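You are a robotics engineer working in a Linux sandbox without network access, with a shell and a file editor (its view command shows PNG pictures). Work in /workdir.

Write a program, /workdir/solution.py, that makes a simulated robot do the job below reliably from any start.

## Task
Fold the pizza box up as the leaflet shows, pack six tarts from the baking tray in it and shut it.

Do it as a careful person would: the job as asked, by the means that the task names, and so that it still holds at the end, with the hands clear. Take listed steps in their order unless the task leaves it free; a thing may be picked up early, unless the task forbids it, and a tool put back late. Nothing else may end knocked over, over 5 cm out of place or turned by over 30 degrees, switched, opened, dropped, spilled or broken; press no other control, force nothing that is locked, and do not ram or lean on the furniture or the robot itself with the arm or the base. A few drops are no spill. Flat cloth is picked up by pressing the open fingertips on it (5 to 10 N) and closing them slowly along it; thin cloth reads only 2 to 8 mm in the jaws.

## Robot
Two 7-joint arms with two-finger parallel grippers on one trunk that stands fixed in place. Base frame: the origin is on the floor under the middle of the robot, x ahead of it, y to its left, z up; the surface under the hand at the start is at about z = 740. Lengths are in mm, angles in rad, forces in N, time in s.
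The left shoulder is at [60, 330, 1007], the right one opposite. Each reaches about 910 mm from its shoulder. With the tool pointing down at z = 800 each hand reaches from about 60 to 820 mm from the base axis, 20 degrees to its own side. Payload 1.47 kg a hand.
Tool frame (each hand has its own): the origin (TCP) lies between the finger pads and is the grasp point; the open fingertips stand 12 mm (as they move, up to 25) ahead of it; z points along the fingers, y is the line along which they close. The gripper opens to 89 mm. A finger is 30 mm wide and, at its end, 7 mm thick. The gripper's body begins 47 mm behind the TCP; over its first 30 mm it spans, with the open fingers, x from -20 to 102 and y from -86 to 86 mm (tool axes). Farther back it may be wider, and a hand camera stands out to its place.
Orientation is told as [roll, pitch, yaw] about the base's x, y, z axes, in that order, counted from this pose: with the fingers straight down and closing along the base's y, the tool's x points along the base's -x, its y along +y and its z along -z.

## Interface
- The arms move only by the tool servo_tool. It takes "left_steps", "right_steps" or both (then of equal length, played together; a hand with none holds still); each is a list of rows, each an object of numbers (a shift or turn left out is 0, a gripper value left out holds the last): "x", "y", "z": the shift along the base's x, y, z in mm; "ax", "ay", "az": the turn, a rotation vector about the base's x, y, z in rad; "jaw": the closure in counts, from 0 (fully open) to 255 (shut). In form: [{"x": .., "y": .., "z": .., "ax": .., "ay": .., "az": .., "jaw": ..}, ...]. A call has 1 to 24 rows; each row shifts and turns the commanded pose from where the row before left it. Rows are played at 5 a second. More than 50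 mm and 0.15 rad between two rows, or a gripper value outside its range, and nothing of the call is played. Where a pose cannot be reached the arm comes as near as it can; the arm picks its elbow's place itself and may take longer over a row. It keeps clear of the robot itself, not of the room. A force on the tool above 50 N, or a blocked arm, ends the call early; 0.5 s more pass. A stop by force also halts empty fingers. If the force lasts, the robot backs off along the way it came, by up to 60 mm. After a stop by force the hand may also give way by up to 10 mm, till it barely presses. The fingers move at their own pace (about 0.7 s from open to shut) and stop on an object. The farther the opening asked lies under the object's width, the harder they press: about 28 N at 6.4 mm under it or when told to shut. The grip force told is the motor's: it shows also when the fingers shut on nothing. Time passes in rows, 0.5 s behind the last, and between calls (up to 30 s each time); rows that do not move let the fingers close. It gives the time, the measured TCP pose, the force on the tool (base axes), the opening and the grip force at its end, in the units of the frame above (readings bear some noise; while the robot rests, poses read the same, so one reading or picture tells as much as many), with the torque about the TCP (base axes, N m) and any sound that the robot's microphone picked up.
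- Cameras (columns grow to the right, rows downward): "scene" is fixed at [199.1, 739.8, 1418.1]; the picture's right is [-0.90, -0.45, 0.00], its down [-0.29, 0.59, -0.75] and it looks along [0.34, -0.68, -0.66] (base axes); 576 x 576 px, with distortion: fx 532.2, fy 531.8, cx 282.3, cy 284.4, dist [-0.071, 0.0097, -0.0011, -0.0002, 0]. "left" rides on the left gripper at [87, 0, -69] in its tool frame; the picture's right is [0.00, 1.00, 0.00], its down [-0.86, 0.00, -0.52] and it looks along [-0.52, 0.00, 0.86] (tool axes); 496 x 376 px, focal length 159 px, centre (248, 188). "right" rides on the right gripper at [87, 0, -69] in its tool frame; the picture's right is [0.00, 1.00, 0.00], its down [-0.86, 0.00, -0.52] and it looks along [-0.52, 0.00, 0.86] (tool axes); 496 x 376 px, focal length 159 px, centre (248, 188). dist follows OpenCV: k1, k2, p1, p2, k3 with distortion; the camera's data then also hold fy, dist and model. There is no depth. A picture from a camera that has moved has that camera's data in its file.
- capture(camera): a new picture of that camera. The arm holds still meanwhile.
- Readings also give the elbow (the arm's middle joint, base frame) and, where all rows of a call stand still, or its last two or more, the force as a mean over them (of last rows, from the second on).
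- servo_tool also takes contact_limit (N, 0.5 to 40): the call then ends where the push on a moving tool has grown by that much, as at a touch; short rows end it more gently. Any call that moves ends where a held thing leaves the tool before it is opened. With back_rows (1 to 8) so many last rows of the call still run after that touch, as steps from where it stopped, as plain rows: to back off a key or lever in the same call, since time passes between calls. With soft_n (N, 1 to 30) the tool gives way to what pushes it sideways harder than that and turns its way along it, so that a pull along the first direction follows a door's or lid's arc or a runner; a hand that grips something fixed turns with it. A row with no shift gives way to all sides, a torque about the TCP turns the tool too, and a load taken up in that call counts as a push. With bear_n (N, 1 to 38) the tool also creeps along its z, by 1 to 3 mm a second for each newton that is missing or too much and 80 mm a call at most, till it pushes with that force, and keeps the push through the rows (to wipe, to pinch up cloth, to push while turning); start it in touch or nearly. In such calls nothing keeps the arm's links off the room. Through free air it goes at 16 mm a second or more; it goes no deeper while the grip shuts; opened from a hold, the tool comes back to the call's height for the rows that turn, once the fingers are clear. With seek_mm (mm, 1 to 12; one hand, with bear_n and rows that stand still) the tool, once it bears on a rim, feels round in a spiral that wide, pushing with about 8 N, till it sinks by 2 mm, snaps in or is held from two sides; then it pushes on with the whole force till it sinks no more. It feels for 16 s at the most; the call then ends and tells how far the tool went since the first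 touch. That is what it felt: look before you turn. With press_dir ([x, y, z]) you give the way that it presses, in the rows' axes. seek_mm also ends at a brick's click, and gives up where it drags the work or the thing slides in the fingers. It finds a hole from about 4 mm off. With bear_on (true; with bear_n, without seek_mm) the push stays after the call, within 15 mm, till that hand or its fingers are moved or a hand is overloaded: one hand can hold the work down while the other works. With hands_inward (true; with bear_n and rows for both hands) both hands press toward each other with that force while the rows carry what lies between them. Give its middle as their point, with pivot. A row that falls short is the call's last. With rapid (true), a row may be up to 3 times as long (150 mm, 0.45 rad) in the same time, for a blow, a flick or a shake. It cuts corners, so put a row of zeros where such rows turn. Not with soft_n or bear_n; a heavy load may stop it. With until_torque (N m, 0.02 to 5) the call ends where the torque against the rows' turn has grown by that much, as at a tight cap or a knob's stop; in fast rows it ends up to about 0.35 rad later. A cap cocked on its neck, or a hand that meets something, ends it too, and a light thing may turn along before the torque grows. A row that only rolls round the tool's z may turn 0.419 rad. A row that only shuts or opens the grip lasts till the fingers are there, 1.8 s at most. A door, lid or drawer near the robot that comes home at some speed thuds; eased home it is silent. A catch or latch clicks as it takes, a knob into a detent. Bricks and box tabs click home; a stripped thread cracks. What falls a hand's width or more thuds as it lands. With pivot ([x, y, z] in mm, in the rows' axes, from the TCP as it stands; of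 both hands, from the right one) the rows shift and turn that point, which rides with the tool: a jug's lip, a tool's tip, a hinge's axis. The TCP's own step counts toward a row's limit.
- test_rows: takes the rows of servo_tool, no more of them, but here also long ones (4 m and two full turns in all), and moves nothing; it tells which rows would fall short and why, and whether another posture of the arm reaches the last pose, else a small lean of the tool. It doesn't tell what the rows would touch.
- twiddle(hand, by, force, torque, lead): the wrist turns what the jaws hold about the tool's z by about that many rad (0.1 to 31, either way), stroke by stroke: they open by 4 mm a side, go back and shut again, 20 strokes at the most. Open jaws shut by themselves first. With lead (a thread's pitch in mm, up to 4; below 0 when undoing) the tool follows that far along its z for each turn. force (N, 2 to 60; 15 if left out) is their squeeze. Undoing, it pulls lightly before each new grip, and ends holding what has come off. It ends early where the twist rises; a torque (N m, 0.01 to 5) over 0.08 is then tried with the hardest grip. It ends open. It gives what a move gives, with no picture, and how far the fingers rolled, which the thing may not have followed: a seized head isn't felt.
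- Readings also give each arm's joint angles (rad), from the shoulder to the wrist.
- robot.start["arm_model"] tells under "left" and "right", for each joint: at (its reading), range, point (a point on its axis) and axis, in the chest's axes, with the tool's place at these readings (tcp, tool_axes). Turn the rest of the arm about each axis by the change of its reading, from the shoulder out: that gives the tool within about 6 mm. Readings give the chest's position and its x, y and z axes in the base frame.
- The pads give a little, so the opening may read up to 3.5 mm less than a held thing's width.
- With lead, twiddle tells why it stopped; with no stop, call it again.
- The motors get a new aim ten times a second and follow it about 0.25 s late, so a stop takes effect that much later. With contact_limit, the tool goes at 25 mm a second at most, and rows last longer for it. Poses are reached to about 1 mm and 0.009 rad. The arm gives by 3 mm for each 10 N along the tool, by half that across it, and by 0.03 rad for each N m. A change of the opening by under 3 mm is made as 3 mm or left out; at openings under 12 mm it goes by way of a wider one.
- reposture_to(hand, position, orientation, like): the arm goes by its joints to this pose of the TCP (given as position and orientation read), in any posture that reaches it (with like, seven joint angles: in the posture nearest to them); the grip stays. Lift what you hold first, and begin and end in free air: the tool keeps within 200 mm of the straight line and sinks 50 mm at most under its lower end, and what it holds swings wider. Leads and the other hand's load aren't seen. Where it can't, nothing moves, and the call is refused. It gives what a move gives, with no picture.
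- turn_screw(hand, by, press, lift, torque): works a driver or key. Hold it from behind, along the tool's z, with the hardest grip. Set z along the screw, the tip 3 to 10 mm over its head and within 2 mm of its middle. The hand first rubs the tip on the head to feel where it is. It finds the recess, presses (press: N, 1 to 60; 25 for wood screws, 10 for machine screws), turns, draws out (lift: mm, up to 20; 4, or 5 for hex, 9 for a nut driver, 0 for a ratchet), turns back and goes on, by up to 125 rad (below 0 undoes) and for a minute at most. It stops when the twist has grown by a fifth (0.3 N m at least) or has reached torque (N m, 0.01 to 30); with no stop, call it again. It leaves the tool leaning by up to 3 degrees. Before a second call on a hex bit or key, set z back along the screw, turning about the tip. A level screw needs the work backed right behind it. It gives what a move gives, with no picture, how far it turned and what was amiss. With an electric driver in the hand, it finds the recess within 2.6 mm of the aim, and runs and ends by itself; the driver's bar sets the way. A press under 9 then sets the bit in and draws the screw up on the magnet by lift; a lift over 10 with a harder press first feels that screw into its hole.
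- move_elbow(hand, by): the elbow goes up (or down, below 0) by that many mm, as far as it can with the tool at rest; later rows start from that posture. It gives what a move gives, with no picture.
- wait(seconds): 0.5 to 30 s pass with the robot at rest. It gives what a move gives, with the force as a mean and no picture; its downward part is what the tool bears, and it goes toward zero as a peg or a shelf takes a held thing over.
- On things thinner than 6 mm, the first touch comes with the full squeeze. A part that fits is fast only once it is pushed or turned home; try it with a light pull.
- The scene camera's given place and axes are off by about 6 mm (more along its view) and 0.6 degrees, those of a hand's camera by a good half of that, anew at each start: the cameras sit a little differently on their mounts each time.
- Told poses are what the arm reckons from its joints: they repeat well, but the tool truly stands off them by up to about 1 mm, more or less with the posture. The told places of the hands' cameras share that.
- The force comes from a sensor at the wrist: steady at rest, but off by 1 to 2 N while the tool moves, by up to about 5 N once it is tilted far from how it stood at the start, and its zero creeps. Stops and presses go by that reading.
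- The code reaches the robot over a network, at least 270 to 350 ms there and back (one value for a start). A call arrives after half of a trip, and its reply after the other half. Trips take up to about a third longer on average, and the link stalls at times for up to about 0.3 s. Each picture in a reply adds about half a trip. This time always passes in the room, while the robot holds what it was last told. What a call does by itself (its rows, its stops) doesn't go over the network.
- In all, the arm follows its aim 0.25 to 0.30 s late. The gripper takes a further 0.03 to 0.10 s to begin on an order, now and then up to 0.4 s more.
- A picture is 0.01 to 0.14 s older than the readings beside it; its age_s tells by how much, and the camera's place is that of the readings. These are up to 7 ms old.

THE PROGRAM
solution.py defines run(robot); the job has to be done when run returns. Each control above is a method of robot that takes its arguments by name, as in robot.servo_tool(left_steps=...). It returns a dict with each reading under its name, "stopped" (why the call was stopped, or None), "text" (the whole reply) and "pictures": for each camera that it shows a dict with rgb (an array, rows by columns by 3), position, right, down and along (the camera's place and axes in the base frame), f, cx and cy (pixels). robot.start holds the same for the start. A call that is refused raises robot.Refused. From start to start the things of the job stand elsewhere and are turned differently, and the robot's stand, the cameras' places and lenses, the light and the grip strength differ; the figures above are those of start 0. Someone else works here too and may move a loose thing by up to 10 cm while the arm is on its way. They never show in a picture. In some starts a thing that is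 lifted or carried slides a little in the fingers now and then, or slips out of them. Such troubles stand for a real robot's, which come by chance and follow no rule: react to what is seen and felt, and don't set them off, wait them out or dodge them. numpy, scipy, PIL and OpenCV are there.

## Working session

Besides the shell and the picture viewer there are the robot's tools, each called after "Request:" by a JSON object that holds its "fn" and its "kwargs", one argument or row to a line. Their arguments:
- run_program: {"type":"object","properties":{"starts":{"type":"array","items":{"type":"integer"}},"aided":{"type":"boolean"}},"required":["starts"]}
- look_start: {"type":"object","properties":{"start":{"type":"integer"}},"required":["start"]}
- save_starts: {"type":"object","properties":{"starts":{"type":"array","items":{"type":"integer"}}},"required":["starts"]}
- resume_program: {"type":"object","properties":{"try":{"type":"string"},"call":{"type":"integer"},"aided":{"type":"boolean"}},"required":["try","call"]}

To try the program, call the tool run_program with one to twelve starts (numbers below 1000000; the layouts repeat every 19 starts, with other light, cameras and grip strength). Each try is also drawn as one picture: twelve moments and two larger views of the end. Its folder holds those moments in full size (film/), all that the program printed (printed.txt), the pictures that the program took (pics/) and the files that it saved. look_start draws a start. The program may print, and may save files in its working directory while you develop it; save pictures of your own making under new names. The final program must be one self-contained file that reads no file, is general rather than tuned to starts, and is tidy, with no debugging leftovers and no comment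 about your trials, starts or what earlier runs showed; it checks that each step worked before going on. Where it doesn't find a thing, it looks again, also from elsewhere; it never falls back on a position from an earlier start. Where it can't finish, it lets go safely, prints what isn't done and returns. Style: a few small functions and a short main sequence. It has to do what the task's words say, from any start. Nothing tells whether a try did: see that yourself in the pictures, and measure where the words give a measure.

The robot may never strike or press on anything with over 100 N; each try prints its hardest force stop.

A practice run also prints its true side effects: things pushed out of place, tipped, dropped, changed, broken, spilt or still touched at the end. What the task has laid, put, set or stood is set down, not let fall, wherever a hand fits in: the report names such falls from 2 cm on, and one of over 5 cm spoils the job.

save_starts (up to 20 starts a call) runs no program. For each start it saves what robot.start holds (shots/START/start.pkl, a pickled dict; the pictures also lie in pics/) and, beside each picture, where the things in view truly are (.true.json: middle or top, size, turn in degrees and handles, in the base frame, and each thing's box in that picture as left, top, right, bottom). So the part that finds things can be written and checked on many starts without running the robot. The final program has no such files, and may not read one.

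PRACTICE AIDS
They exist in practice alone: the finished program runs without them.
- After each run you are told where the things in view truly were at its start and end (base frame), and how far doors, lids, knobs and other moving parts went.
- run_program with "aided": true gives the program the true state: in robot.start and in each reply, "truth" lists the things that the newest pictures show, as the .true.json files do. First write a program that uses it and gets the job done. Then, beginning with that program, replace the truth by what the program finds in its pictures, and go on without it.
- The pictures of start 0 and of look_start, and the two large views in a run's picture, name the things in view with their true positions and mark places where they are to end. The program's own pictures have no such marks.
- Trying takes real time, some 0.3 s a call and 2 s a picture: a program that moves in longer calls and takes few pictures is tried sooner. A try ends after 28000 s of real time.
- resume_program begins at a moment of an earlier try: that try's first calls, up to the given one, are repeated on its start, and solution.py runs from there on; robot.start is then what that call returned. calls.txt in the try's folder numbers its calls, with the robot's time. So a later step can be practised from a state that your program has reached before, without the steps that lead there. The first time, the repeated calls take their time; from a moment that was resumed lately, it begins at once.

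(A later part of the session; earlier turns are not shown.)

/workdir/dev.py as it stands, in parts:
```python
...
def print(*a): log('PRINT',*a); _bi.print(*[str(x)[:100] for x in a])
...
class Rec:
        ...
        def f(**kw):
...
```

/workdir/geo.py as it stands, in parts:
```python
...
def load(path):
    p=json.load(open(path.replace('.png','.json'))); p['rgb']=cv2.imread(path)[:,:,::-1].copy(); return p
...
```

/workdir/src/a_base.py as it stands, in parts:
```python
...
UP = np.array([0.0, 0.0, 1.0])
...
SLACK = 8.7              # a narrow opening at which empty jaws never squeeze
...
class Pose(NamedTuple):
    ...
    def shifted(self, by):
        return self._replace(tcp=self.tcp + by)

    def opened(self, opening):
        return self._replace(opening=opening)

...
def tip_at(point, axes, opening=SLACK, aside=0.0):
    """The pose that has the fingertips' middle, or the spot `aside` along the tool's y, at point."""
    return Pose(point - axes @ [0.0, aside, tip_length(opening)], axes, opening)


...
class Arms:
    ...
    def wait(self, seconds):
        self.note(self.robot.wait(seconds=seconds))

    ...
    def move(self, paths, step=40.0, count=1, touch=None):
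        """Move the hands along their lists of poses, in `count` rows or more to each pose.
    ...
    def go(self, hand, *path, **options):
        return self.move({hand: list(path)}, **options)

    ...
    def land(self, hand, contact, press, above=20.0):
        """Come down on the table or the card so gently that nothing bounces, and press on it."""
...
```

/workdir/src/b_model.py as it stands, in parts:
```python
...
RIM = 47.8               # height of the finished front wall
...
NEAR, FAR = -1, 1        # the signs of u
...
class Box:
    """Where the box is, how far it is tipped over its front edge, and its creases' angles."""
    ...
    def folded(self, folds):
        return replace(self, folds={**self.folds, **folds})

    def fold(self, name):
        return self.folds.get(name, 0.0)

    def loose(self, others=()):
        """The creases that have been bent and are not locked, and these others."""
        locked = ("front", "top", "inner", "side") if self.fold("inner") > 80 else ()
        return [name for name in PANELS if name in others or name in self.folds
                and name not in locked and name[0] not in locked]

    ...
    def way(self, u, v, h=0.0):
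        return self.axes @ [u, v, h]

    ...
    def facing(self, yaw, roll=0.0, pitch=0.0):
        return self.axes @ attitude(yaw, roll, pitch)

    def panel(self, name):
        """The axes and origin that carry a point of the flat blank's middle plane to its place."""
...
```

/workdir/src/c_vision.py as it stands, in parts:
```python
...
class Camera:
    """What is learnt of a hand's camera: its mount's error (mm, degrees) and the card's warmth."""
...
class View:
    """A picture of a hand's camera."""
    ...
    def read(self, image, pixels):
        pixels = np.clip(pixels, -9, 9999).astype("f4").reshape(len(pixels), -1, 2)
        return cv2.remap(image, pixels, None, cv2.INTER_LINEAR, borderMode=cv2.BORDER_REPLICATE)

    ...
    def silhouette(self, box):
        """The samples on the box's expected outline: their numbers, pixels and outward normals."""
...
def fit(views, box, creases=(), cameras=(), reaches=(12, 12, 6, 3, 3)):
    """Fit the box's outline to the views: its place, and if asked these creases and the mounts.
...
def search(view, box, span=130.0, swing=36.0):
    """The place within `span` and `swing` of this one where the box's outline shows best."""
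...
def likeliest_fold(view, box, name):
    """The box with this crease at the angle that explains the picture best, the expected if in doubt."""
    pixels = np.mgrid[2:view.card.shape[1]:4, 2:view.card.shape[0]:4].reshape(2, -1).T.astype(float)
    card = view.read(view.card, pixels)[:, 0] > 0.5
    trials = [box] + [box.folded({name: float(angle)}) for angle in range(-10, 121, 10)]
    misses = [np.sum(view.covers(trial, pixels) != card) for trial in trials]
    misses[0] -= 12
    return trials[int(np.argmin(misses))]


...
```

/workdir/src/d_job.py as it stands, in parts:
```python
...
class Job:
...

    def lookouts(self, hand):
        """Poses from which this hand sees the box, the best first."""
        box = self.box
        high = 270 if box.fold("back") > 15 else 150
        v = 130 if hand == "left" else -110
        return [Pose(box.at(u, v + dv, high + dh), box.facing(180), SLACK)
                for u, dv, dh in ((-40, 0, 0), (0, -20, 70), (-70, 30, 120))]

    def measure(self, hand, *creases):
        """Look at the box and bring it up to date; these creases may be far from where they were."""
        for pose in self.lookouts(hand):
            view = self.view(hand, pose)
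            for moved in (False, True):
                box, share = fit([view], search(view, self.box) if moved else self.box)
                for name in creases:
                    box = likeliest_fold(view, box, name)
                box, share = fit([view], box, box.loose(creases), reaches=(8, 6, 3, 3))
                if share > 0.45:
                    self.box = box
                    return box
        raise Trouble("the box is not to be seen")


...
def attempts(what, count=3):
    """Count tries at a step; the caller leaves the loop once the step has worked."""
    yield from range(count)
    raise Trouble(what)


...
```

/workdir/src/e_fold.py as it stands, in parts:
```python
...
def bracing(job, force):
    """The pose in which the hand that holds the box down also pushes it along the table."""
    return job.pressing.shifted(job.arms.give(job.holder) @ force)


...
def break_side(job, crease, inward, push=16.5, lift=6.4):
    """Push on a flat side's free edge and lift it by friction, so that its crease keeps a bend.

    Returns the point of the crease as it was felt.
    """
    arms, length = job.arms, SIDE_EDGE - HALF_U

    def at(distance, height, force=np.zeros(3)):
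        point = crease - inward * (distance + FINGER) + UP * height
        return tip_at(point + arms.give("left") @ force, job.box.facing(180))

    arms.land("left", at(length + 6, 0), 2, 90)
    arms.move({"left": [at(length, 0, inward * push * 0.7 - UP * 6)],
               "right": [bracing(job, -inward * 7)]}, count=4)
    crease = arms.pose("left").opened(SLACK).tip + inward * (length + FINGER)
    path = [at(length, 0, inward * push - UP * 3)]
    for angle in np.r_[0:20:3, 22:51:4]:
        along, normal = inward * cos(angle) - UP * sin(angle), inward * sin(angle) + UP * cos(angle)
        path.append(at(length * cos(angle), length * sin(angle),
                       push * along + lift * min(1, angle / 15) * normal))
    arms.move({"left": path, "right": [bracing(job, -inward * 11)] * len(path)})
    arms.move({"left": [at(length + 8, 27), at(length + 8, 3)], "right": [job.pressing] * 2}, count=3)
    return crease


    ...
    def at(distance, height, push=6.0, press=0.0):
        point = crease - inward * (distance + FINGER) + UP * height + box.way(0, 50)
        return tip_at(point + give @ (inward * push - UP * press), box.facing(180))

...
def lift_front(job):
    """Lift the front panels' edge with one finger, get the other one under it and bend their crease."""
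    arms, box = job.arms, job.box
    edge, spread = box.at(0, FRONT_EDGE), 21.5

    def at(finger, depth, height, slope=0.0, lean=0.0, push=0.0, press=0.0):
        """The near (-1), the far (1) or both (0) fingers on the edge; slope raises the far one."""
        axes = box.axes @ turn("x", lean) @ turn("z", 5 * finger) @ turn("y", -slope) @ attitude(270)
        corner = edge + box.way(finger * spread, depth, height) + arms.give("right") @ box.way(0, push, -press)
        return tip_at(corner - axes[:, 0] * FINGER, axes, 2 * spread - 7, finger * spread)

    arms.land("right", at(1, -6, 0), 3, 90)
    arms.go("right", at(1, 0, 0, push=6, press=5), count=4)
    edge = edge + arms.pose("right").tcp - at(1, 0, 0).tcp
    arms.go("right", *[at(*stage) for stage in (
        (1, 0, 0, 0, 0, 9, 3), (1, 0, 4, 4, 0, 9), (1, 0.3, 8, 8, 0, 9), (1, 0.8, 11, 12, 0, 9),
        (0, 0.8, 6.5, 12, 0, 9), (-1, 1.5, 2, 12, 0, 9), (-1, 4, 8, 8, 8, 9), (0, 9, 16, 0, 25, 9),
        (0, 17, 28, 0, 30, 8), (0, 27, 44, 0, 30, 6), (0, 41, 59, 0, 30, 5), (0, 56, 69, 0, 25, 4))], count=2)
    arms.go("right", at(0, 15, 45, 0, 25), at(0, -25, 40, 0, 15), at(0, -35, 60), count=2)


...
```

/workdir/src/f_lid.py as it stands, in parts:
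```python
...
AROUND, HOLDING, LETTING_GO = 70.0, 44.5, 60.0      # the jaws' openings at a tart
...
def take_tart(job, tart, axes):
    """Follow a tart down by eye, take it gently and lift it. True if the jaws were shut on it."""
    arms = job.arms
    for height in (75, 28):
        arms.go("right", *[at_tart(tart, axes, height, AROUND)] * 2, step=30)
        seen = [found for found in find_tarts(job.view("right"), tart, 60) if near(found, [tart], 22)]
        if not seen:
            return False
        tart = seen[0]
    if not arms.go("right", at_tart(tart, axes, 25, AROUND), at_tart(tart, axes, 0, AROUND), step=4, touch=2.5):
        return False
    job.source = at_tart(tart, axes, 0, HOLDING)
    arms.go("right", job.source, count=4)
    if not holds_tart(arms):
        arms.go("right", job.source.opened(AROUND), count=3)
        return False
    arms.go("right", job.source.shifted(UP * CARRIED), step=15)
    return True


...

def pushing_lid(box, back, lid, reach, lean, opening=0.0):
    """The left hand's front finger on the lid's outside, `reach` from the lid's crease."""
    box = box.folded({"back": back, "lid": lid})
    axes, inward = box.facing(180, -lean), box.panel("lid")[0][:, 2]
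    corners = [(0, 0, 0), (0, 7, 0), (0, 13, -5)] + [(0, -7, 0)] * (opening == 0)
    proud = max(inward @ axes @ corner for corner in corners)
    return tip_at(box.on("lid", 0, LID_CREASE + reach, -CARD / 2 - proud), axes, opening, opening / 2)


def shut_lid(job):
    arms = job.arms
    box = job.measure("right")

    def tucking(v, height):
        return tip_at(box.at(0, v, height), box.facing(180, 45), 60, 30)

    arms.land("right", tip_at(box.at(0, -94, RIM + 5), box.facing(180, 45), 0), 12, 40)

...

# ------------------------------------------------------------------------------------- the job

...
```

```bash
cd /workdir && python3 - <<'E'
p='src/f_lid.py'; s=open(p).read()
s=s.replace('''    arms.go("right", job.source, count=4)
''','''    arms.go("right", *[job.source.opened(HOLDING + gap) for gap in (10.5, 7, 3.5, 0, 0)], count=2)
''')
open(p,'w').write(s)
p='src/e_fold.py'; s=open(p).read()
s=s.replace('''"right": [bracing(job, -inward * 7)]}, count=4)''','''"right": [bracing(job, -inward * 7)]}, count=10)''')
s=s.replace('''arms.go("right", at(1, 0, 0, push=6, press=5), count=4)''','''arms.go("right", at(1, 0, 0, push=6, press=5), count=7)''')
open(p,'w').write(s)
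E
./mk "RESUME=('083_start10',7)" "STOP=8"
```

```text
(no output)
```

Request:
{"fn": "resume_program", "kwargs": {
  "try": "083_start10",
  "call": 308,
  "aided": true
}}

```text
start 10: the program ran to its end; ended at 1006 s after 140 calls; force stops 1, the hardest at 50 N; side effects: none; picture: runs/084_start10/film.png
truly, at the start (base frame, mm): pizza box middle [570.0, 161.0, 741.0], turned 29.0 degrees; tart middle [729.0, -85.0, 754.0], turned -30.0 degrees; pizza box inside top [569.0, 163.0, 743.0], turned 29.0 degrees; tart middle [747.0, -166.0, 754.0], turned 27.0 degrees; tart middle [665.0, -184.0, 754.0], turned -87.0 degrees; tart middle [565.0, -121.0, 754.0], turned 102.0 degrees; tart middle [647.0, -103.0, 754.0], turned -144.0 degrees; tart middle [583.0, -202.0, 754.0], turned 159.0 degrees; baking tray middle [656.0, -143.0, 744.0], turned 102.0 degrees; pizza box left back ear middle [406.0, 213.0, 741.0], turned to 0.0 degrees (shut 90.0, open 0.0); rinse arm middle [655.0, -360.0, 762.0], turned 0.0 degrees; pizza box left side middle [465.0, 104.0, 741.0], turned to 0.0 degrees (shut 90.0, open 0.0); pizza box back wall middle [510.0, 271.0, 741.0], turned to -0.0 degrees (shut 90.0, open 0.0); pizza box left front ear middle [526.0, -7.0, 741.0], turned to -0.0 degrees (shut 90.0, open 0.0); pizza box left lid wing middle [356.0, 325.0, 741.0], turned to 0.0 degrees (shut 90.0, open 0.0); wash arm middle [655.0, -435.0, 764.0], turned 0.0 degrees
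truly, at the end (base frame, mm): pizza box middle [439.0, 100.0, 741.0], turned 0.0 degrees; tart middle [495.0, 148.0, 753.0], turned 102.0 degrees; pizza box inside top [439.0, 102.0, 743.0], turned 0.0 degrees; tart middle [385.0, 149.0, 753.0], turned 159.0 degrees; tart middle [440.0, 129.0, 753.0], turned -143.0 degrees; tart middle [495.0, 75.0, 753.0], turned -89.0 degrees; tart middle [385.0, 75.0, 753.0], turned -30.0 degrees; tart middle [441.0, 54.0, 753.0], turned 27.0 degrees; pizza box lid flap middle [441.0, 408.0, 879.0], turned to 60.7 degrees (shut 90.0, open 0.0); pizza box wall top middle [439.0, 2.0, 786.0], turned to 90.9 degrees (shut 90.0, open 0.0); pizza box left lid wing middle [347.0, 319.0, 829.0], turned to 85.4 degrees (shut 90.0, open 0.0); pizza box left front ear middle [371.0, 2.0, 764.0], turned to 89.6 degrees (shut 90.0, open 0.0); pizza box front wall middle [439.0, -2.0, 764.0], turned to 89.4 degrees (shut 90.0, open 0.0); pizza box inner wall middle [439.0, 6.0, 764.0], turned to 88.2 degrees (shut 90.0, open 0.0); pizza box lid middle [440.0, 324.0, 813.0], turned to -1.6 degrees (shut 90.0, open 0.0); pizza box right front ear middle [506.0, 1.0, 764.0], turned to 89.6 degrees (shut 90.0, open 0.0)
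truly, parts that move: pizza box left back ear turns from 90 (shut) to 0 (open) degrees: 0 at the start, -51.7 to 150.8 on the way, 87.7 at the end; pizza box left side turns from 90 (shut) to 0 (open) degrees: 0 at the start, 0 to 152.4 on the way, 90.1 at the end; pizza box back wall turns from 90 (shut) to 0 (open) degrees: -0 at the start, -2.4 to 31.3 on the way, 31.3 at the end; pizza box left front ear turns from 90 (shut) to 0 (open) degrees: -0 at the start, -51.7 to 150.3 on the way, 89.6 at the end; pizza box left lid wing turns from 90 (shut) to 0 (open) degrees: 0 at the start, -1.6 to 144.1 on the way, 85.4 at the end; pizza box lid turns from 90 (shut) to 0 (open) degrees: 0 at the start, -2.6 to 14.5 on the way, -1.6 at the end; pizza box inner wall turns from 90 (shut) to 0 (open) degrees: 0 at the start, 0 to 109.7 on the way, 88.2 at the end; pizza box wall top turns from 90 (shut) to 0 (open) degrees: 0 at the start, 0 to 98.5 on the way, 90.9 at the end
```

```bash
cd /workdir && ./lg - | grep -E ' g[0-9]|PRINT|===' | sed 's/L 3[0-9,]* F[-0-9,]* w[0-9.]*//' | cut -c1-90
```

```text
=== STEP 7 pack the tarts call 308
310  R 440,2,850 F-1,0,0 w40.4 g0.1    
323  R 568,-122,771 F-2,0,3 w43.6 g4.5    
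324  R 567,-123,825 F-1,0,0 w43.6 g4.0    T(565,-123,808) 
325  R 498,147,797 F-2,0,0 w43.6 g4.4    T(495,148,780) BW=31 LB=88 RB=89
326  R 498,148,769 F-1,0,1 w43.6 g4.5 STOP row 7 (right): force on tool changed by as    T
342  R 584,-203,770 F-1,0,0 w48.0 g5.7 STOP row 10 (right): held thing left tool; comma   
343   R 585,-202,771 F-1,0,2 w44.4 g3.7    
344  R 584,-201,825 F-1,0,0 w44.0 g3.7    T(583,-202,809) 
345  R 385,149,798 F-1,0,0 w44.0 g3.6    T(385,149,781) 
346  R 385,149,769 F-1,0,0 w44.0 g4.1 STOP row 7 (right): force on tool changed by as    T
362  R 649,-103,770 F-1,0,1 w46.4 g8.7 STOP row 10 (right): held thing left tool; comma   
363   R 649,-103,770 F-1,0,1 w47.2 g5.7 STOP row 1 (right): held thing left tool; comman  
364   R 649,-103,770 F-1,0,1 w45.2 g2.8    
365  R 649,-103,825 F-1,0,-0 w45.2 g2.7    T(648,-103,808) 
366  R 441,129,798 F-1,0,0 w45.2 g2.5    T(440,129,782) 
367  R 441,129,769 F-1,0,0 w45.2 g2.8 STOP row 7 (right): force on tool changed by as    T
395  R 640,-135,770 F-1,0,0 w47.6 g0.9 STOP row 10 (right): held thing left tool; comma   
396   R 640,-135,770 F-1,0,0 w46.0 g2.7 STOP row 1 (right): held thing left tool; comman  
397   R 641,-136,770 F-1,0,1 w46.8 g4.8 STOP row 1 (right): held thing left tool; comman  
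398   R 641,-135,770 F-0,-1,2 w44.8 g2.8    
399  R 640,-135,825 F-1,0,-1 w44.8 g2.3    T(639,-135,808) 
400  R 496,74,797 F-1,0,0 w44.8 g2.5    T(496,74,781) 
401  R 496,75,769 F-1,0,0 w44.4 g2.3 STOP row 7 (right): force on tool changed by as    T(
417  R 728,-85,773 F0,0,1 w48.0 g8.4 STOP row 10 (right): held thing left tool; comma   
418   R 729,-85,772 F-0,0,1 w45.2 g6.1 STOP row 1 (right): held thing left tool; comman   
419   R 728,-84,772 F0,0,1 w47.6 g6.9 STOP row 1 (right): held thing left tool; comman   
420   R 729,-84,773 F0,0,0 w44.0 g3.3    
421  R 729,-85,826 F0,0,0 w44.0 g3.2    T(731,-85,808) 
422  R 384,74,799 F0,0,0 w44.0 g3.3    T(386,75,780) 
423  R 384,75,771 F-1,0,0 w44.0 g3.0 STOP row 7 (right): force on tool changed by as    T(
439  R 746,-166,772 F0,0,0 w47.6 g1.0 STOP row 10 (right): held thing left tool; comma   
440   R 746,-166,772 F0,0,0 w44.4 g2.7    
441  R 746,-165,827 F-0,0,-1 w44.4 g2.3    T(748,-166,808) 
442  R 439,53,799 F0,0,0 w44.4 g2.7    T(440,54,781) 
443  R 440,54,771 F-1,1,2 w44.4 g2.5    T(441,55,753) 
=== DONE 448 {'WT': 91, 'IW': 88, 'FW': 89, 'RF': 90, 'LF': 90, 'RS': 90, 'LS': 90, 'FL': 
```

```bash
cd /workdir && cat > tmp/s1.py <<'E'
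import glob,pickle,sys,numpy as np
src=''.join(open(f).read() for f in sorted(glob.glob('/workdir/src/*.py')))
import types; M=types.ModuleType('M'); sys.modules['M']=M; exec(src,M.__dict__); globals().update({k:v for k,v in M.__dict__.items() if not k.startswith('__')})
for d in sorted(glob.glob('/workdir/runs/08[13]_*')+glob.glob('/workdir/runs/079_*')):
    ms=sorted(glob.glob(d+'/meas*.pkl')); st,hand,cr=pickle.load(open(ms[-1],'rb'))
    if cr!=('lid',): continue
    pic,tr=pickle.load(open(sorted(glob.glob(d+'/cap*.pkl'))[-1],'rb'))
    view=View(pic,Camera(*st['cameras'][hand])); box=Box(*st['box'])
    box,share=fit([view],box)
    cs=('lid',('wing',NEAR),('wing',FAR),'flap')
    for n in cs: box=likeliest_fold(view,box,n)
    box,share=fit([view],box,box.loose(cs),reaches=(8,6,3,3))
    print(d[-11:],'%.2f'%share,[round(box.fold(n)) for n in ('back',)+cs])
E
python3 tmp/s1.py; ./lg 083 9 | sed -n '/STEP 8/,$p' | cut -c1-140
```

```text
/079_start0 0.95 [85, 89, 83, 84, 86]
/079_start6 0.99 [86, 91, 81, 84, 86]
/079_start7 0.97 [84, 94, 79, 83, 86]
/081_start1 0.92 [85, 92, 82, 85, 86]
/081_start2 0.88 [86, 96, 55, 83, 86]
/081_start3 0.97 [86, 90, 83, 84, 86]
/081_start4 0.95 [85, 91, 81, 83, 86]
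/081_start5 0.97 [85, 92, 61, 83, 86]
083_start10 0.97 [85, 91, 81, 84, 86]
083_start11 0.94 [85, 92, 82, 84, 86]
083_start12 0.95 [86, 91, 82, 84, 86]
083_start13 0.96 [85, 91, 81, 84, 86]
/083_start8 0.99 [85, 92, 82, 85, 86]
/083_start9 0.99 [85, 92, 81, 84, 86]
=== STEP 8 shut the lid call 361
362  R 399,-42,1010 F0,-1,-0 w8.8    
363 cap right    
   MEAS right 439.3,68.1,y-0.2  err 2.3 0.1 -0.2  q0.92
364  R 439,-44,814 F0,-2,1 w0.0    
365  R 437,-43,807 F1,-1,8 w0.0    
366  R 437,-43,807 F2,-2,12 w0.0    
367  L 440,383,856 F0,0,-1 w0.0    
368  L 439,107,880 F0,1,2 w0.0    LID=46
369  L 439,109,853 F0,1,1 w0.0    LID=58 RW=88
370  L 440,146,827 F0,0,1 w85.7    BW=90 box=436,68,741,y0,t0
371  L 439,143,821 F0,0,1 w85.7    LID=63
372  R 436,-88,822 F0,-2,1 w0.0    LB=90
373  L 439,139,806 F1,1,1 w85.7 R 438,-59,864 F0,-2,0 w60.5    LID=74
374  R 439,-4,850 F1,-6,1 w61.2    BW=86 FL=107 LID=78 box=437,69,741,y0,t0
375  L 439,139,803 F-1,3,3 w86.4 R 439,-5,842 F0,-5,1 w60.9    LID=80
376  L 440,138,800 F-1,3,3 w86.4 R 439,-7,835 F0,-4,0 w60.9    FL=104 LID=82
377  L 440,138,797 F-2,3,6 w87.0 R 438,-9,831 F0,-5,-0 w60.9    FL=101 LID=84
378  R 438,-55,850 F1,-2,1 w60.5    FL=90
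379  L 439,137,794 F0,1,2 w85.7 STOP row 4 (left): held thing left tool; command   LID=88
380  L 439,137,786 F0,0,1 w85.7 R 439,-55,851 F0,-2,1 w60.5    FL=85 LID=94
381 wait    
382  L 439,143,889 F0,0,-1 w85.3    
383  R 439,-125,925 F1,-3,1 w60.5    LW=88
384  L 399,198,1010 F0,0,-0 w8.8    
385 cap left    
   MEAS left 438.8,68.0,y0.0  err 1.8 -1.0 0.0 lid=92 q0.99
=== DONE 385 {'box': '437,69,741,y0,t0', 'LS': 89, 'LB': 90, 'LF': 90, 'RS': 90, 'RB': 90, 'RF': 91, 'IW': 86, 'WT': 93, 'FW': 89, 'BW': 86,
```

```bash
cd /workdir && cat runs/08[13]_*/log.txt runs/079_*/log.txt | grep MEAS | grep -oE "(\('wing', -?1\)|flap|back)=-?[0-9]+" | awk -F= '{a[$1]=a[$1]" "$2} END{for(k in a){n=split(a[k],v," "); asort(v); s=""; for(i=1;i<=n;i++) if(v[i]+0>12 && v[i]!=v[i-1]) s=s" "v[i]; print k":"s}}' 2>/dev/null || echo noasort; cat runs/08[13]_*/log.txt runs/079_*/log.txt | grep MEAS | python3 -c "
import sys,re,collections
D=collections.defaultdict(list);Q=[]
for l in sys.stdin:
    for k,v in re.findall(r'(\(.*?\)|flap|back|lid)=(-?\d+)',l): D[k].append(int(v))
    Q.append(float(l.split('q')[-1]))
for k,v in D.items(): print(k,sorted(collections.Counter(x for x in v if x>12).items()))
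print(sorted(Q)[:25])
"
```

```text
('wing', -1): 81 82 83 84
back: 25 26 27 28 29 30 31 32 33 34 35
('wing', 1): 67 81 82
flap: 55 56 57 58
('side', -1) [(87, 3), (88, 6), (89, 4), (90, 1)]
('side', 1) [(70, 1), (92, 14)]
('ear', 1, 1) [(88, 14)]
('ear', -1, 1) [(52, 1), (88, 9), (89, 5)]
('ear', 1, -1) [(46, 1), (47, 2), (87, 1), (88, 12), (90, 1)]
('ear', -1, -1) [(46, 1), (48, 1), (80, 1), (82, 3), (86, 1), (87, 7), (88, 2)]
back [(25, 1), (26, 1), (27, 9), (28, 8), (29, 10), (30, 18), (31, 12), (32, 26), (33, 5), (34, 7), (35, 2)]
('wing', 1) [(67, 1), (81, 4), (82, 10)]
('wing', -1) [(81, 2), (82, 8), (83, 3), (84, 1)]
flap [(55, 1), (56, 6), (57, 4), (58, 3)]
lid [(89, 1), (90, 1), (91, 7), (92, 4), (94, 1)]
[0.49, 0.62, 0.63, 0.63, 0.64, 0.64, 0.64, 0.65, 0.65, 0.66, 0.66, 0.67, 0.67, 0.68, 0.68, 0.69, 0.69, 0.69, 0.7, 0.7, 0.7, 0.7, 0.7, 0.71, 0.71]
```

View /workdir/runs/083_start9/film.png

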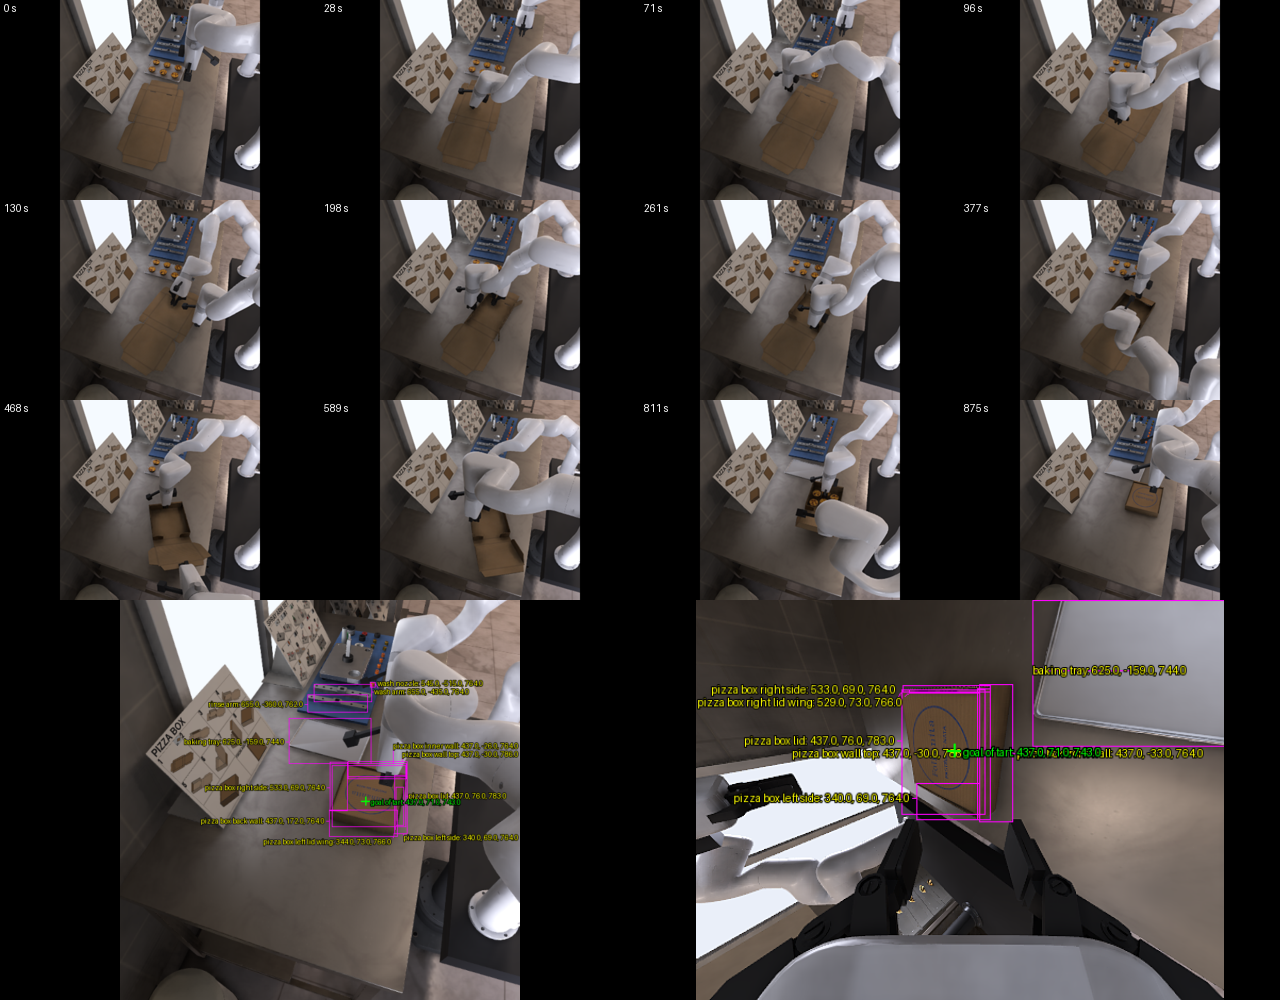

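```bash
cd /workdir && grep -B7 -A8 -E "\('ear', -?1, -?1\)=(4|5)[0-9]" runs/083_start13/log.txt runs/081_start2/log.txt -h | cut -c1-130; echo; grep -B9 -A8 -E "\('side', 1\)=70" runs/08*/log.txt -h | cut -c1-130
```

```text
   MEAS left 496.0,255.5,y-13.3  err 0.0 -0.5 -0.3  q0.81
111  L 390,380,819 F0,0,0 w7.7    
112  L 456,383,774 F0,1,0 w7.7 STOP row 13 (left): force on tool changed by as    LB=94 LS=89 box=495,256,741,y-13,t0
113  R 497,200,770 F-2,-3,31 w8.0    
114  L 455,382,844 F0,0,0 w7.7    LB=53 LS=86
115  L 485,391,890 F0,0,0 w7.7    
116 cap left    
   MEAS left 495.8,255.1,y-13.2  err 0.8 -0.9 -0.2 ('ear', -1, 1)=52 q0.74
117  L 485,390,890 F0,0,0 w7.7    
118 cap left    
   MEAS left 495.8,255.7,y-13.2  err 0.8 -0.3 -0.2  q0.75
119  L 389,380,819 F0,0,0 w7.7    
120  L 450,349,774 F0,0,1 w7.7    LB=150
121 wait    
122  L 449,396,774 F0,0,0 w7.7    LB=88
123  L 450,396,844 F0,0,0 w7.7    box=496,256,741,y-13,t0
--
   MEAS right 494.9,256.3,y-13.4  err -0.1 0.3 -0.4  q0.76
136  R 598,130,819 F0,0,0 w8.0    
137  R 532,129,773 F-1,0,0 w8.0 STOP row 14 (right): force on tool changed by as   RF=90 RS=92 box=495,258,741,y-13,t0
138  L 501,283,770 F0,2,33 w8.0    RF=88
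139  R 532,128,844 F0,0,-1 w8.0    RF=48 RS=88
140  R 430,157,891 F0,0,0 w8.0    
141 cap right    
   MEAS right 495.7,258.5,y-12.8  err 0.7 0.5 0.2 ('ear', 1, -1)=47 q0.81
142  R 431,159,890 F0,0,0 w8.0    
143 cap right    
   MEAS right 496.0,258.5,y-12.9  err 1.0 0.5 0.1  q0.81
144  R 600,131,820 F0,0,0 w8.0    
145  R 541,165,775 F-1,0,0 w8.0    RF=153 RS=90
146 wait    
147  R 543,118,774 F0,0,0 w8.0    RF=90
148  R 543,118,844 F0,0,-0 w8.0    
--
   MEAS right 454.8,221.5,y-11.5  err -0.2 0.5 0.5  q0.80
116  R 306,151,819 F0,0,0 w8.1    
117  R 364,122,775 F0,-1,1 w8.1 STOP row 13 (right): force on tool changed by as   LF=86 LS=91 box=455,226,741,y-12,t0
118  L 460,249,770 F-2,1,36 w8.8    box=455,226,741,y-13,t0
119  R 363,122,845 F0,0,0 w8.1    LF=46 LS=86
120  R 392,122,890 F0,0,1 w8.1    box=455,225,741,y-13,t0
121 cap right    
   MEAS right 456.0,226.0,y-12.4  err 1.0 1.0 0.6 ('ear', -1, -1)=46 q0.81
122  R 392,128,890 F0,0,0 w8.1    
123 cap right    
   MEAS right 456.1,225.9,y-12.4  err 1.1 0.9 0.6  q0.81
124  R 305,159,819 F0,0,0 w8.1    
125  R 375,160,775 F0,-1,0 w7.5    LF=150
126 wait    
127  R 354,118,775 F0,0,0 w8.1    LF=88 box=456,225,741,y-13,t0
128  R 353,117,845 F0,0,0 w8.1    

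74  L 432,325,782 F-8,0,10 w8.4    LB=-54 LF=-54 LS=154
75 wait    LB=-57 LF=-57
76  L 383,337,856 F0,0,0 w8.0    LB=-31 LF=-31 LS=92
77  R 499,201,769 F-2,3,28 w8.4    
78  L 492,392,889 F0,0,0 w8.0    
79 cap left    
   MEAS left 501.2,257.1,y-14.0  err 0.2 0.1 0.0 ('side', -1)=89 q0.75
80  L 493,393,889 F0,0,0 w8.0    
81 cap left    
   MEAS left 501.7,256.7,y-13.8  err 0.7 -0.3 0.2 ('side', 1)=70 q0.75
82  L 661,217,766 F0,0,0 w8.0    
83  L 672,265,768 F0,0,0 w8.0 R 503,199,770 F-7,5,27 w9.2    
84  L 602,282,791 F0,0,0 w8.0    
85  L 590,285,778 F0,0,0 w8.0    
86  L 587,286,773 F0,0,0 w8.0    
87  L 584,286,769 F0,0,0 w8.0    
88  L 583,286,767 F3,-0,4 w8.0    
89 wait    box=502,256,741,y-14,t0
```

```bash
cd /workdir && cat ov; cat > tmp/s2.py <<'E'
import glob,pickle,sys,numpy as np,cv2
src=''.join(open(f).read() for f in sorted(glob.glob('/workdir/src/*.py')))
import types; M=types.ModuleType('M'); sys.modules['M']=M; exec(src,M.__dict__); globals().update({k:v for k,v in M.__dict__.items() if not k.startswith('__')})
d=glob.glob('/workdir/runs/'+sys.argv[1])[0]; n=int(sys.argv[2])
m=max(f for f in glob.glob(d+'/meas*.pkl') if int(f[-7:-4])<n)
st,hand,cr=pickle.load(open(m,'rb')); pic,tr=pickle.load(open(d+'/cap%03d.pkl'%n,'rb'))
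view=View(pic,Camera(*st['cameras'][hand])); box=Box(*st['box'])
a=np.asarray(pic['rgb'])[...,::-1]; b=cv2.cvtColor((view.card*255).astype('u1'),cv2.COLOR_GRAY2BGR)
for p in view.silhouette(box)[1]: cv2.circle(b,tuple(int(round(x)) for x in p),1,(0,0,255),-1)
cv2.imwrite('tmp/a.png',cv2.resize(np.hstack([a,b]),None,fx=1.5,fy=1.5))
E
python3 tmp/s2.py 081_start5 81
```

```text
#!/usr/bin/env python3
# ov run_start meas-number... : overlays of measurements
exec(open('/workdir/off.py').read())
run=sorted(glob.glob('/workdir/runs/%s*'%sys.argv[1]))[-1]; ims=[]
for n in map(int,sys.argv[2:]):
    ms=sorted(int(f[-7:-4]) for f in glob.glob(run+'/meas*.pkl')); m=max(k for k in ms if k<n)
    st,hand,cr=pickle.load(open(run+'/meas%03d.pkl'%m,'rb')); pic,T=pickle.load(open(run+'/cap%03d.pkl'%n,'rb'))
    view=View(pic,Camera(*st['cameras'][hand])); box,q=fit([view],Box(*st['box']))
    for c in cr: box=likeliest_fold(view,box,c)
    box,q=fit([view],box,cr,reaches=(8,6,3,3)); T=tru(T)
    print(n,'%.1f %.1f %.1f q%.2f'%(box.x,box.y,box.yaw,q),{k:round(v) for k,v in box.folds.items()},{k:t.get('now',t.get('centre')) for k,t in T.items()})
    ims.append(overlay(view,box,pic['rgb'],2))
if len(ims)%2 and len(ims)>1: ims.append(ims[0]*0)
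cv2.imwrite('/workdir/tmp/a.png',np.vstack([np.hstack(ims[i:i+2]) for i in range(0,len(ims),2)]))
```

View /workdir/tmp/a.png

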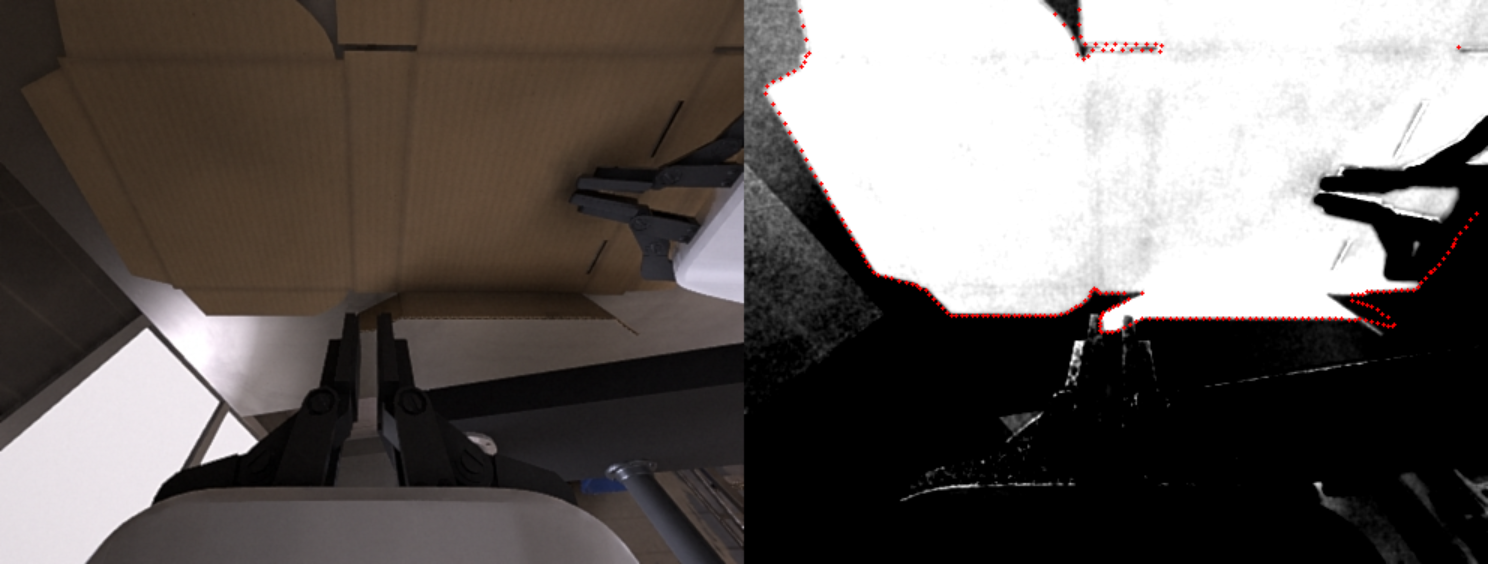

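```bash
cd /workdir && python3 - <<'E'
p='src/d_job.py'; s=open(p).read()
old=s[s.index("    def lookouts(self, hand):"):s.index("            view = self.view(hand, pose)")]
new='''    def lookouts(self, hand, creases):
        """Poses from which this hand sees the box and these creases, the best first."""
        box = self.box
        u = 5 if ("side", FAR) in creases else -40
        v = 130 if hand == "left" else -110
        height = 270 if box.fold("back") > 15 else 150
        return [Pose(box.at(u + du, v + dv, height + dh), box.facing(180), SLACK)
                for du, dv, dh in ((0, 0, 0), (40, -20, 70), (-30, 30, 120))]

    def measure(self, hand, *creases):
        """Look at the box and bring it up to date; these creases may be far from where they were."""
        for pose in self.lookouts(hand, creases):
'''
s=s.replace(old,new); open(p,'w').write(s)

p='src/c_vision.py'; s=open(p).read()
s=s.replace('''    trials = [box] + [box.folded({name: float(angle)}) for angle in range(-10, 121, 10)]
''','''    bases = [box.folded({"back": back}) for back in (30, 50, 70, 88)] if name == "lid" else [box]
    trials = [box] + [base.folded({name: angle}) for base in bases for angle in range(-10, 121, 10)]
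''')
open(p,'w').write(s)

p='src/f_lid.py'; s=open(p).read()
old=s[s.index("def shut_lid(job):"):s.index("# ------------------------------------------------------------------------------------- the job")]
new='''def swing_lid(job):
    """Push the lid over from wherever it stands, until its flap hangs above the front wall."""
    arms, box = job.arms, job.box
    back, lid = box.fold("back"), box.fold("lid")
    stages = [stage for stage in LID_STAGES if stage[0] + stage[1] > back + lid + 5] or LID_STAGES[-1:]
    (_, _, reach, lean), behind = stages[0], -box.panel("lid")[0][:, 2]
    arms.go("left", Pose(box.at(0, 400, 260), box.facing(180, -40), 0),
            pushing_lid(box, back, lid, reach + 15, lean).shifted(behind * 40),
            pushing_lid(box, back, lid, reach + 2, lean).shifted(behind * 12))
    arms.go("left", *[pushing_lid(box, *stage) for stage in stages], count=3)
    arms.go("left", *[pushing_lid(box, 90, 60, 80, 20, opening) for opening in range(15, 86, 7)])
    arms.go("left", pushing_lid(box, 90, 65, 79, 20, 85), count=3)


def tuck_flap(job):
    """Push the flap in with a finger of the right hand while the left one lowers the lid."""
    arms, box = job.arms, job.box

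    def tucking(v, height):
        return tip_at(box.at(0, v, height), box.facing(180, 45), 60, 30)

    rest = arms.pose("right").opened(0)
    arms.go("right", rest.shifted(box.way(0, -3, 3)), rest.shifted(box.way(0, -45, 15)), count=3)
    arms.move({"right": [tucking(-135, 88)], "left": [pushing_lid(box, 90, 75, 79, 20, 85)]}, count=5)
    arms.go("right", *[tucking(v, height) for v, height in (
        (-108, 83), (-101, 79), (-94, 77), (-88, 75), (-82, 75), (-77, 75))], count=3)
    for lid, v, height in ((78, -79, 67), (81, -81, 60), (84, -83, 57)):
        arms.move({"right": [tucking(v, height)], "left": [pushing_lid(box, 90, lid, 78, 20, 85)]}, count=3)
    arms.go("right", tucking(-100, 58), tucking(-130, 75), count=3)


def press_lid(job):
    """Press the lid home and take both hands away."""
    arms, box = job.arms, job.box
    arms.go("left", *[pushing_lid(box, 90, lid, 77, 16, 85) for lid in (86, 89, 91, 93)], count=3)
    arms.wait(3)
    leave = pushing_lid(box, 90, 90, 70, 16, 85)
    arms.go("left", leave.shifted(UP * 10), leave.shifted(UP * 100), count=3)
    arms.go("right", arms.aim["right"].shifted(box.way(0, -70, 75)))
    job.box = box.folded({"back": 88.0, "lid": 92.0, "flap": 86.0})


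def shut_lid(job):
    """Shut the lid with the left hand, while the right one steadies the box by its front wall."""
    for _ in attempts("the lid does not stay shut", 4):
        box = job.measure("right", "lid")
        if box.fold("back") + box.fold("lid") > 170:
            return
        job.arms.land("right", tip_at(box.at(0, -94, RIM + 5), box.facing(180, 45), 0), 12, 40)
        swing_lid(job)
        tuck_flap(job)
        press_lid(job)


'''
s=s.replace(old,new)
s=s.replace('''def pushing_lid(box''','''# The angles of the back wall and the lid, where the finger pushes, and how the hand leans.
LID_STAGES = [(42, 6, 170, 55), (55, 9, 165, 48), (70, 13, 155, 40), (85, 18, 145, 32), (90, 28, 130, 26),
              (90, 36, 120, 22), (90, 42, 110, 20), (90, 48, 100, 20), (90, 54, 90, 20), (90, 60, 82, 20)]


def pushing_lid(box''')
open(p,'w').write(s)
E
cat > tmp/x.py <<'E'
_tuck=tuck_flap; _n=[0]
def tuck_flap(job):
    _n[0]+=1
    if _n[0]>1: return _tuck(job)
    arms,box=job.arms,job.box; rest=arms.pose("right").opened(0)
    arms.go("right", rest.shifted(box.way(0, -3, 3)), rest.shifted(box.way(0, -45, 15)), count=3)
E
./mk "RESUME=('083_start9',8)" "$(cat tmp/x.py)"
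```

```text
(no output)
```

Request:
{"fn": "resume_program", "kwargs": {
  "try": "083_start9",
  "call": 361,
  "aided": true
}}

```text
start 9: the program ran to its end; ended at 864 s after 17 calls; force stops 0; side effects: none; picture: runs/085_start9/film.png
truly, at the start (base frame, mm): pizza box middle [586.0, 153.0, 741.0], turned 3.0 degrees; tart middle [707.0, -206.0, 754.0], turned 12.0 degrees; pizza box inside top [586.0, 155.0, 743.0], turned 3.0 degrees; tart middle [628.0, -118.0, 754.0], turned -159.0 degrees; tart middle [711.0, -123.0, 754.0], turned -45.0 degrees; tart middle [623.0, -201.0, 754.0], turned -102.0 degrees; tart middle [539.0, -196.0, 754.0], turned 144.0 degrees; tart middle [544.0, -113.0, 754.0], turned 87.0 degrees; pizza box left side middle [467.0, 147.0, 741.0], turned to 0.0 degrees (shut 90.0, open 0.0); pizza box left back ear middle [461.0, 271.0, 741.0], turned to 0.0 degrees (shut 90.0, open 0.0); pizza box left front ear middle [473.0, 21.0, 741.0], turned to -0.0 degrees (shut 90.0, open 0.0); pizza box back wall middle [580.0, 277.0, 741.0], turned to -0.0 degrees (shut 90.0, open 0.0); pizza box front wall middle [592.0, 29.0, 741.0], turned to -0.0 degrees (shut 90.0, open 0.0); pizza box wall top middle [593.0, 3.0, 741.0], turned to 0.0 degrees (shut 90.0, open 0.0); pizza box inner wall middle [594.0, -22.0, 741.0], turned to 0.0 degrees (shut 90.0, open 0.0); pizza box left lid wing middle [465.0, 394.0, 741.0], turned to 0.0 degrees (shut 90.0, open 0.0)
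truly, at the end (base frame, mm): pizza box middle [437.0, 68.0, 741.0], turned 0.0 degrees; tart middle [493.0, 119.0, 753.0], turned 143.0 degrees; pizza box inside top [437.0, 70.0, 743.0], turned 0.0 degrees; tart middle [382.0, 119.0, 753.0], turned 86.0 degrees; tart middle [436.0, 98.0, 753.0], turned -102.0 degrees; tart middle [494.0, 43.0, 753.0], turned -159.0 degrees; tart middle [380.0, 44.0, 753.0], turned 11.0 degrees; tart middle [437.0, 23.0, 753.0], turned -45.0 degrees; pizza box lid middle [437.0, 74.0, 795.0], turned to 85.9 degrees (shut 90.0, open 0.0); pizza box back wall middle [437.0, 170.0, 764.0], turned to 89.3 degrees (shut 90.0, open 0.0); pizza box right back ear middle [508.0, 167.0, 764.0], turned to 90.0 degrees (shut 90.0, open 0.0); pizza box left back ear middle [366.0, 167.0, 764.0], turned to 89.5 degrees (shut 90.0, open 0.0); pizza box right lid wing middle [529.0, 70.0, 777.0], turned to 87.7 degrees (shut 90.0, open 0.0); pizza box left lid wing middle [344.0, 70.0, 777.0], turned to 87.7 degrees (shut 90.0, open 0.0); pizza box right side middle [533.0, 68.0, 764.0], turned to 90.1 degrees (shut 90.0, open 0.0); pizza box left side middle [340.0, 69.0, 764.0], turned to 90.1 degrees (shut 90.0, open 0.0)
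truly, parts that move: pizza box left side turns from 90 (shut) to 0 (open) degrees: 0 at the start, 0 to 152.8 on the way, 90.1 at the end; pizza box left back ear turns from 90 (shut) to 0 (open) degrees: 0 at the start, -52.9 to 149.7 on the way, 89.5 at the end; pizza box left front ear turns from 90 (shut) to 0 (open) degrees: -0 at the start, -53 to 152 on the way, 89.6 at the end; pizza box back wall turns from 90 (shut) to 0 (open) degrees: -0 at the start, -2.4 to 90.5 on the way, 89.3 at the end; pizza box front wall turns from 90 (shut) to 0 (open) degrees: -0 at the start, -0 to 90.8 on the way, 89.4 at the end; pizza box wall top turns from 90 (shut) to 0 (open) degrees: 0 at the start, 0 to 98.5 on the way, 92.6 at the end; pizza box inner wall turns from 90 (shut) to 0 (open) degrees: 0 at the start, 0 to 109.9 on the way, 86.5 at the end; pizza box left lid wing turns from 90 (shut) to 0 (open) degrees: 0 at the start, -0.7 to 144.3 on the way, 87.7 at the end
```

```bash
cd /workdir && W=130 ./lg - | tail -n +3
```

```text
362  R 399,-42,1010 F0,-1,0 w8.8    T(493,119,753) T(382,119,753) T(436,98,753) T(493,43,753) T(380,44,753) T(437,23,753) FL=60 FW
363 cap right    
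   MEAS right 439.1,68.0,y-0.1  err 2.1 0.0 -0.1 lid=1 q0.92
364  R 439,-44,815 F0,-2,1 w0.0    LS=90 RS=90
365  R 438,-43,807 F2,-1,10 w0.0    
366  R 438,-43,807 F0,-1,11 w0.0    
367  L 439,383,855 F0,0,-1 w0.0    RW=85
368  L 439,106,880 F0,0,1 w0.0    LID=47 RW=87
369  L 439,108,853 F0,0,2 w0.0    LID=58
370  L 439,147,827 F0,0,1 w85.7    BW=90
371  L 439,143,820 F0,0,1 w85.7    LID=64
372  R 437,-88,822 F0,-2,1 w0.0    LB=90 RB=90
373  L 440,135,789 F-2,-1,10 w88.1    FL=35 LID=87
374 wait    
375  L 439,144,890 F0,0,-1 w85.3    FL=49
376  R 437,-158,896 F0,-2,1 w0.0    LW=88
377  R 399,-41,1009 F0,-1,0 w9.9    
378 cap right    
   MEAS right 438.8,52.5,y0.1  err 1.8 -15.5 0.1 lid=109 q0.82
=== DONE 378 {'FL': 49, 'WT': 93, 'LW': 88, 'LF': 90, 'FW': 89, 'IW': 86, 'LID': 87, 'RF': 90, 'box': '437,68,741,y0,t0', 'RS': 90
```

```bash
cd /workdir && python3 - <<'E'
p='src/c_vision.py'; s=open(p).read()
s=s.replace('''    bases = [box.folded({"back": back}) for back in (30, 50, 70, 88)] if name == "lid" else [box]
    trials = [box] + [base.folded({name: angle}) for base in bases for angle in range(-10, 121, 10)]
''','''    trials = [box] + [box.folded({name: angle}) for angle in range(-10, 121, 10)]
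''')
open(p,'w').write(s)
p='src/d_job.py'; s=open(p).read()
old=s[s.index("    def measure(self"):s.index("                for name in creases:")]
new='''    def measure(self, hand, *creases, states=({},)):
        """Look at the box and bring it up to date.

        These creases may be far from where they were, and the box may be in any of these states.
        """
        for pose in self.lookouts(hand, creases):
            view = self.view(hand, pose)
            for moved in (False, True):
                guesses = [self.box.folded(state) for state in states]
                box, _ = max((fit([view], search(view, guess) if moved else guess) for guess in guesses),
                             key=lambda result: result[1])
'''
s=s.replace(old,new); open(p,'w').write(s)
p='src/f_lid.py'; s=open(p).read()
s=s.replace('''        box = job.measure("right", "lid")
        if box.fold("back") + box.fold("lid") > 170:
''','''        box = job.measure("right", states=LID_STATES)
        if box.fold("back") + box.fold("lid") > 170 and box.fold("flap") > 75:
''')
s=s.replace('''    job.box = box.folded({"back": 88.0, "lid": 92.0, "flap": 86.0})
''','')
s=s.replace('''# The angles of the back wall and the lid, where''','''# From open to shut; in the last state but one the flap lies on the front wall.
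LID_STATES = [dict(zip(("back", "lid", "flap"), angles)) for angles in (
    (31, 0, 58), (45, 12, 58), (60, 35, 58), (76, 60, 58), (88, 75, 58), (89, 86, 49), (87, 93, 86))]
# The angles of the back wall and the lid, where''')
open(p,'w').write(s)
E
cat > tmp/s1.py <<'E'
import glob,pickle,sys,numpy as np
src=''.join(open(f).read() for f in sorted(glob.glob('/workdir/src/*.py')))
import types; M=types.ModuleType('M'); sys.modules['M']=M; exec(src,M.__dict__); globals().update({k:v for k,v in M.__dict__.items() if not k.startswith('__')})
for d in sorted(sum([glob.glob('/workdir/runs/'+a+'_*') for a in sys.argv[1:]],[])):
  for k in (-2,-1):
    m=sorted(glob.glob(d+'/meas*.pkl'))[k]; st,hand,cr=pickle.load(open(m,'rb'))
    if 'flap' not in st['box'][4]: continue
    pic,tr=pickle.load(open(min(f for f in glob.glob(d+'/cap*.pkl') if f[-7:]>m[-7:]),'rb'))
    view=View(pic,Camera(*st['cameras'][hand])); box=Box(*st['box'])
    R=[fit([view],box.folded(s)) for s in LID_STATES]; b=max(R,key=lambda r:r[1])[0]
    b,share=fit([view],b,b.loose(),reaches=(8,6,3,3))
    print(d[-11:],hand[0],' '.join('%.2f'%r[1] for r in R),'-> %.2f'%share,[round(b.fold(n)) for n in ('back','lid','flap')],'%.1f'%(b.y-box.y))
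E
python3 tmp/s1.py 083 085
```

```text
083_start10 r 0.95 0.79 0.71 0.58 0.42 0.60 0.79 -> 0.94 [31, -2, 58] -0.2
083_start10 l 0.43 0.47 0.32 0.37 0.64 0.82 0.95 -> 0.98 [85, 92, 86] 0.7
083_start11 r 0.92 0.78 0.69 0.56 0.38 0.59 0.77 -> 0.93 [34, -2, 58] -0.2
083_start11 l 0.42 0.47 0.33 0.37 0.60 0.82 0.92 -> 0.93 [85, 92, 86] 1.1
083_start12 r 0.83 0.72 0.63 0.56 0.40 0.51 0.72 -> 0.87 [33, 4, 58] -0.1
083_start12 l 0.43 0.47 0.33 0.35 0.64 0.83 0.94 -> 0.96 [85, 92, 86] -0.8
083_start13 r 0.87 0.75 0.67 0.60 0.38 0.51 0.76 -> 0.88 [35, -4, 58] -0.0
083_start13 l 0.44 0.48 0.32 0.36 0.62 0.80 0.96 -> 0.96 [85, 91, 86] 1.2
/083_start8 r 0.86 0.77 0.64 0.58 0.42 0.51 0.73 -> 0.88 [35, -2, 58] 0.1
/083_start8 l 0.44 0.48 0.31 0.38 0.62 0.80 0.98 -> 0.98 [85, 92, 86] 0.5
/083_start9 r 0.90 0.77 0.68 0.57 0.39 0.48 0.78 -> 0.92 [34, 1, 58] -0.0
/083_start9 l 0.43 0.45 0.16 0.34 0.64 0.84 0.94 -> 0.96 [85, 92, 86] 0.9
/085_start9 r 0.90 0.77 0.68 0.58 0.40 0.48 0.77 -> 0.92 [33, 1, 58] -0.0
/085_start9 r 0.55 0.58 0.54 0.41 0.46 0.88 0.63 -> 0.94 [89, 86, 51] 0.2
```

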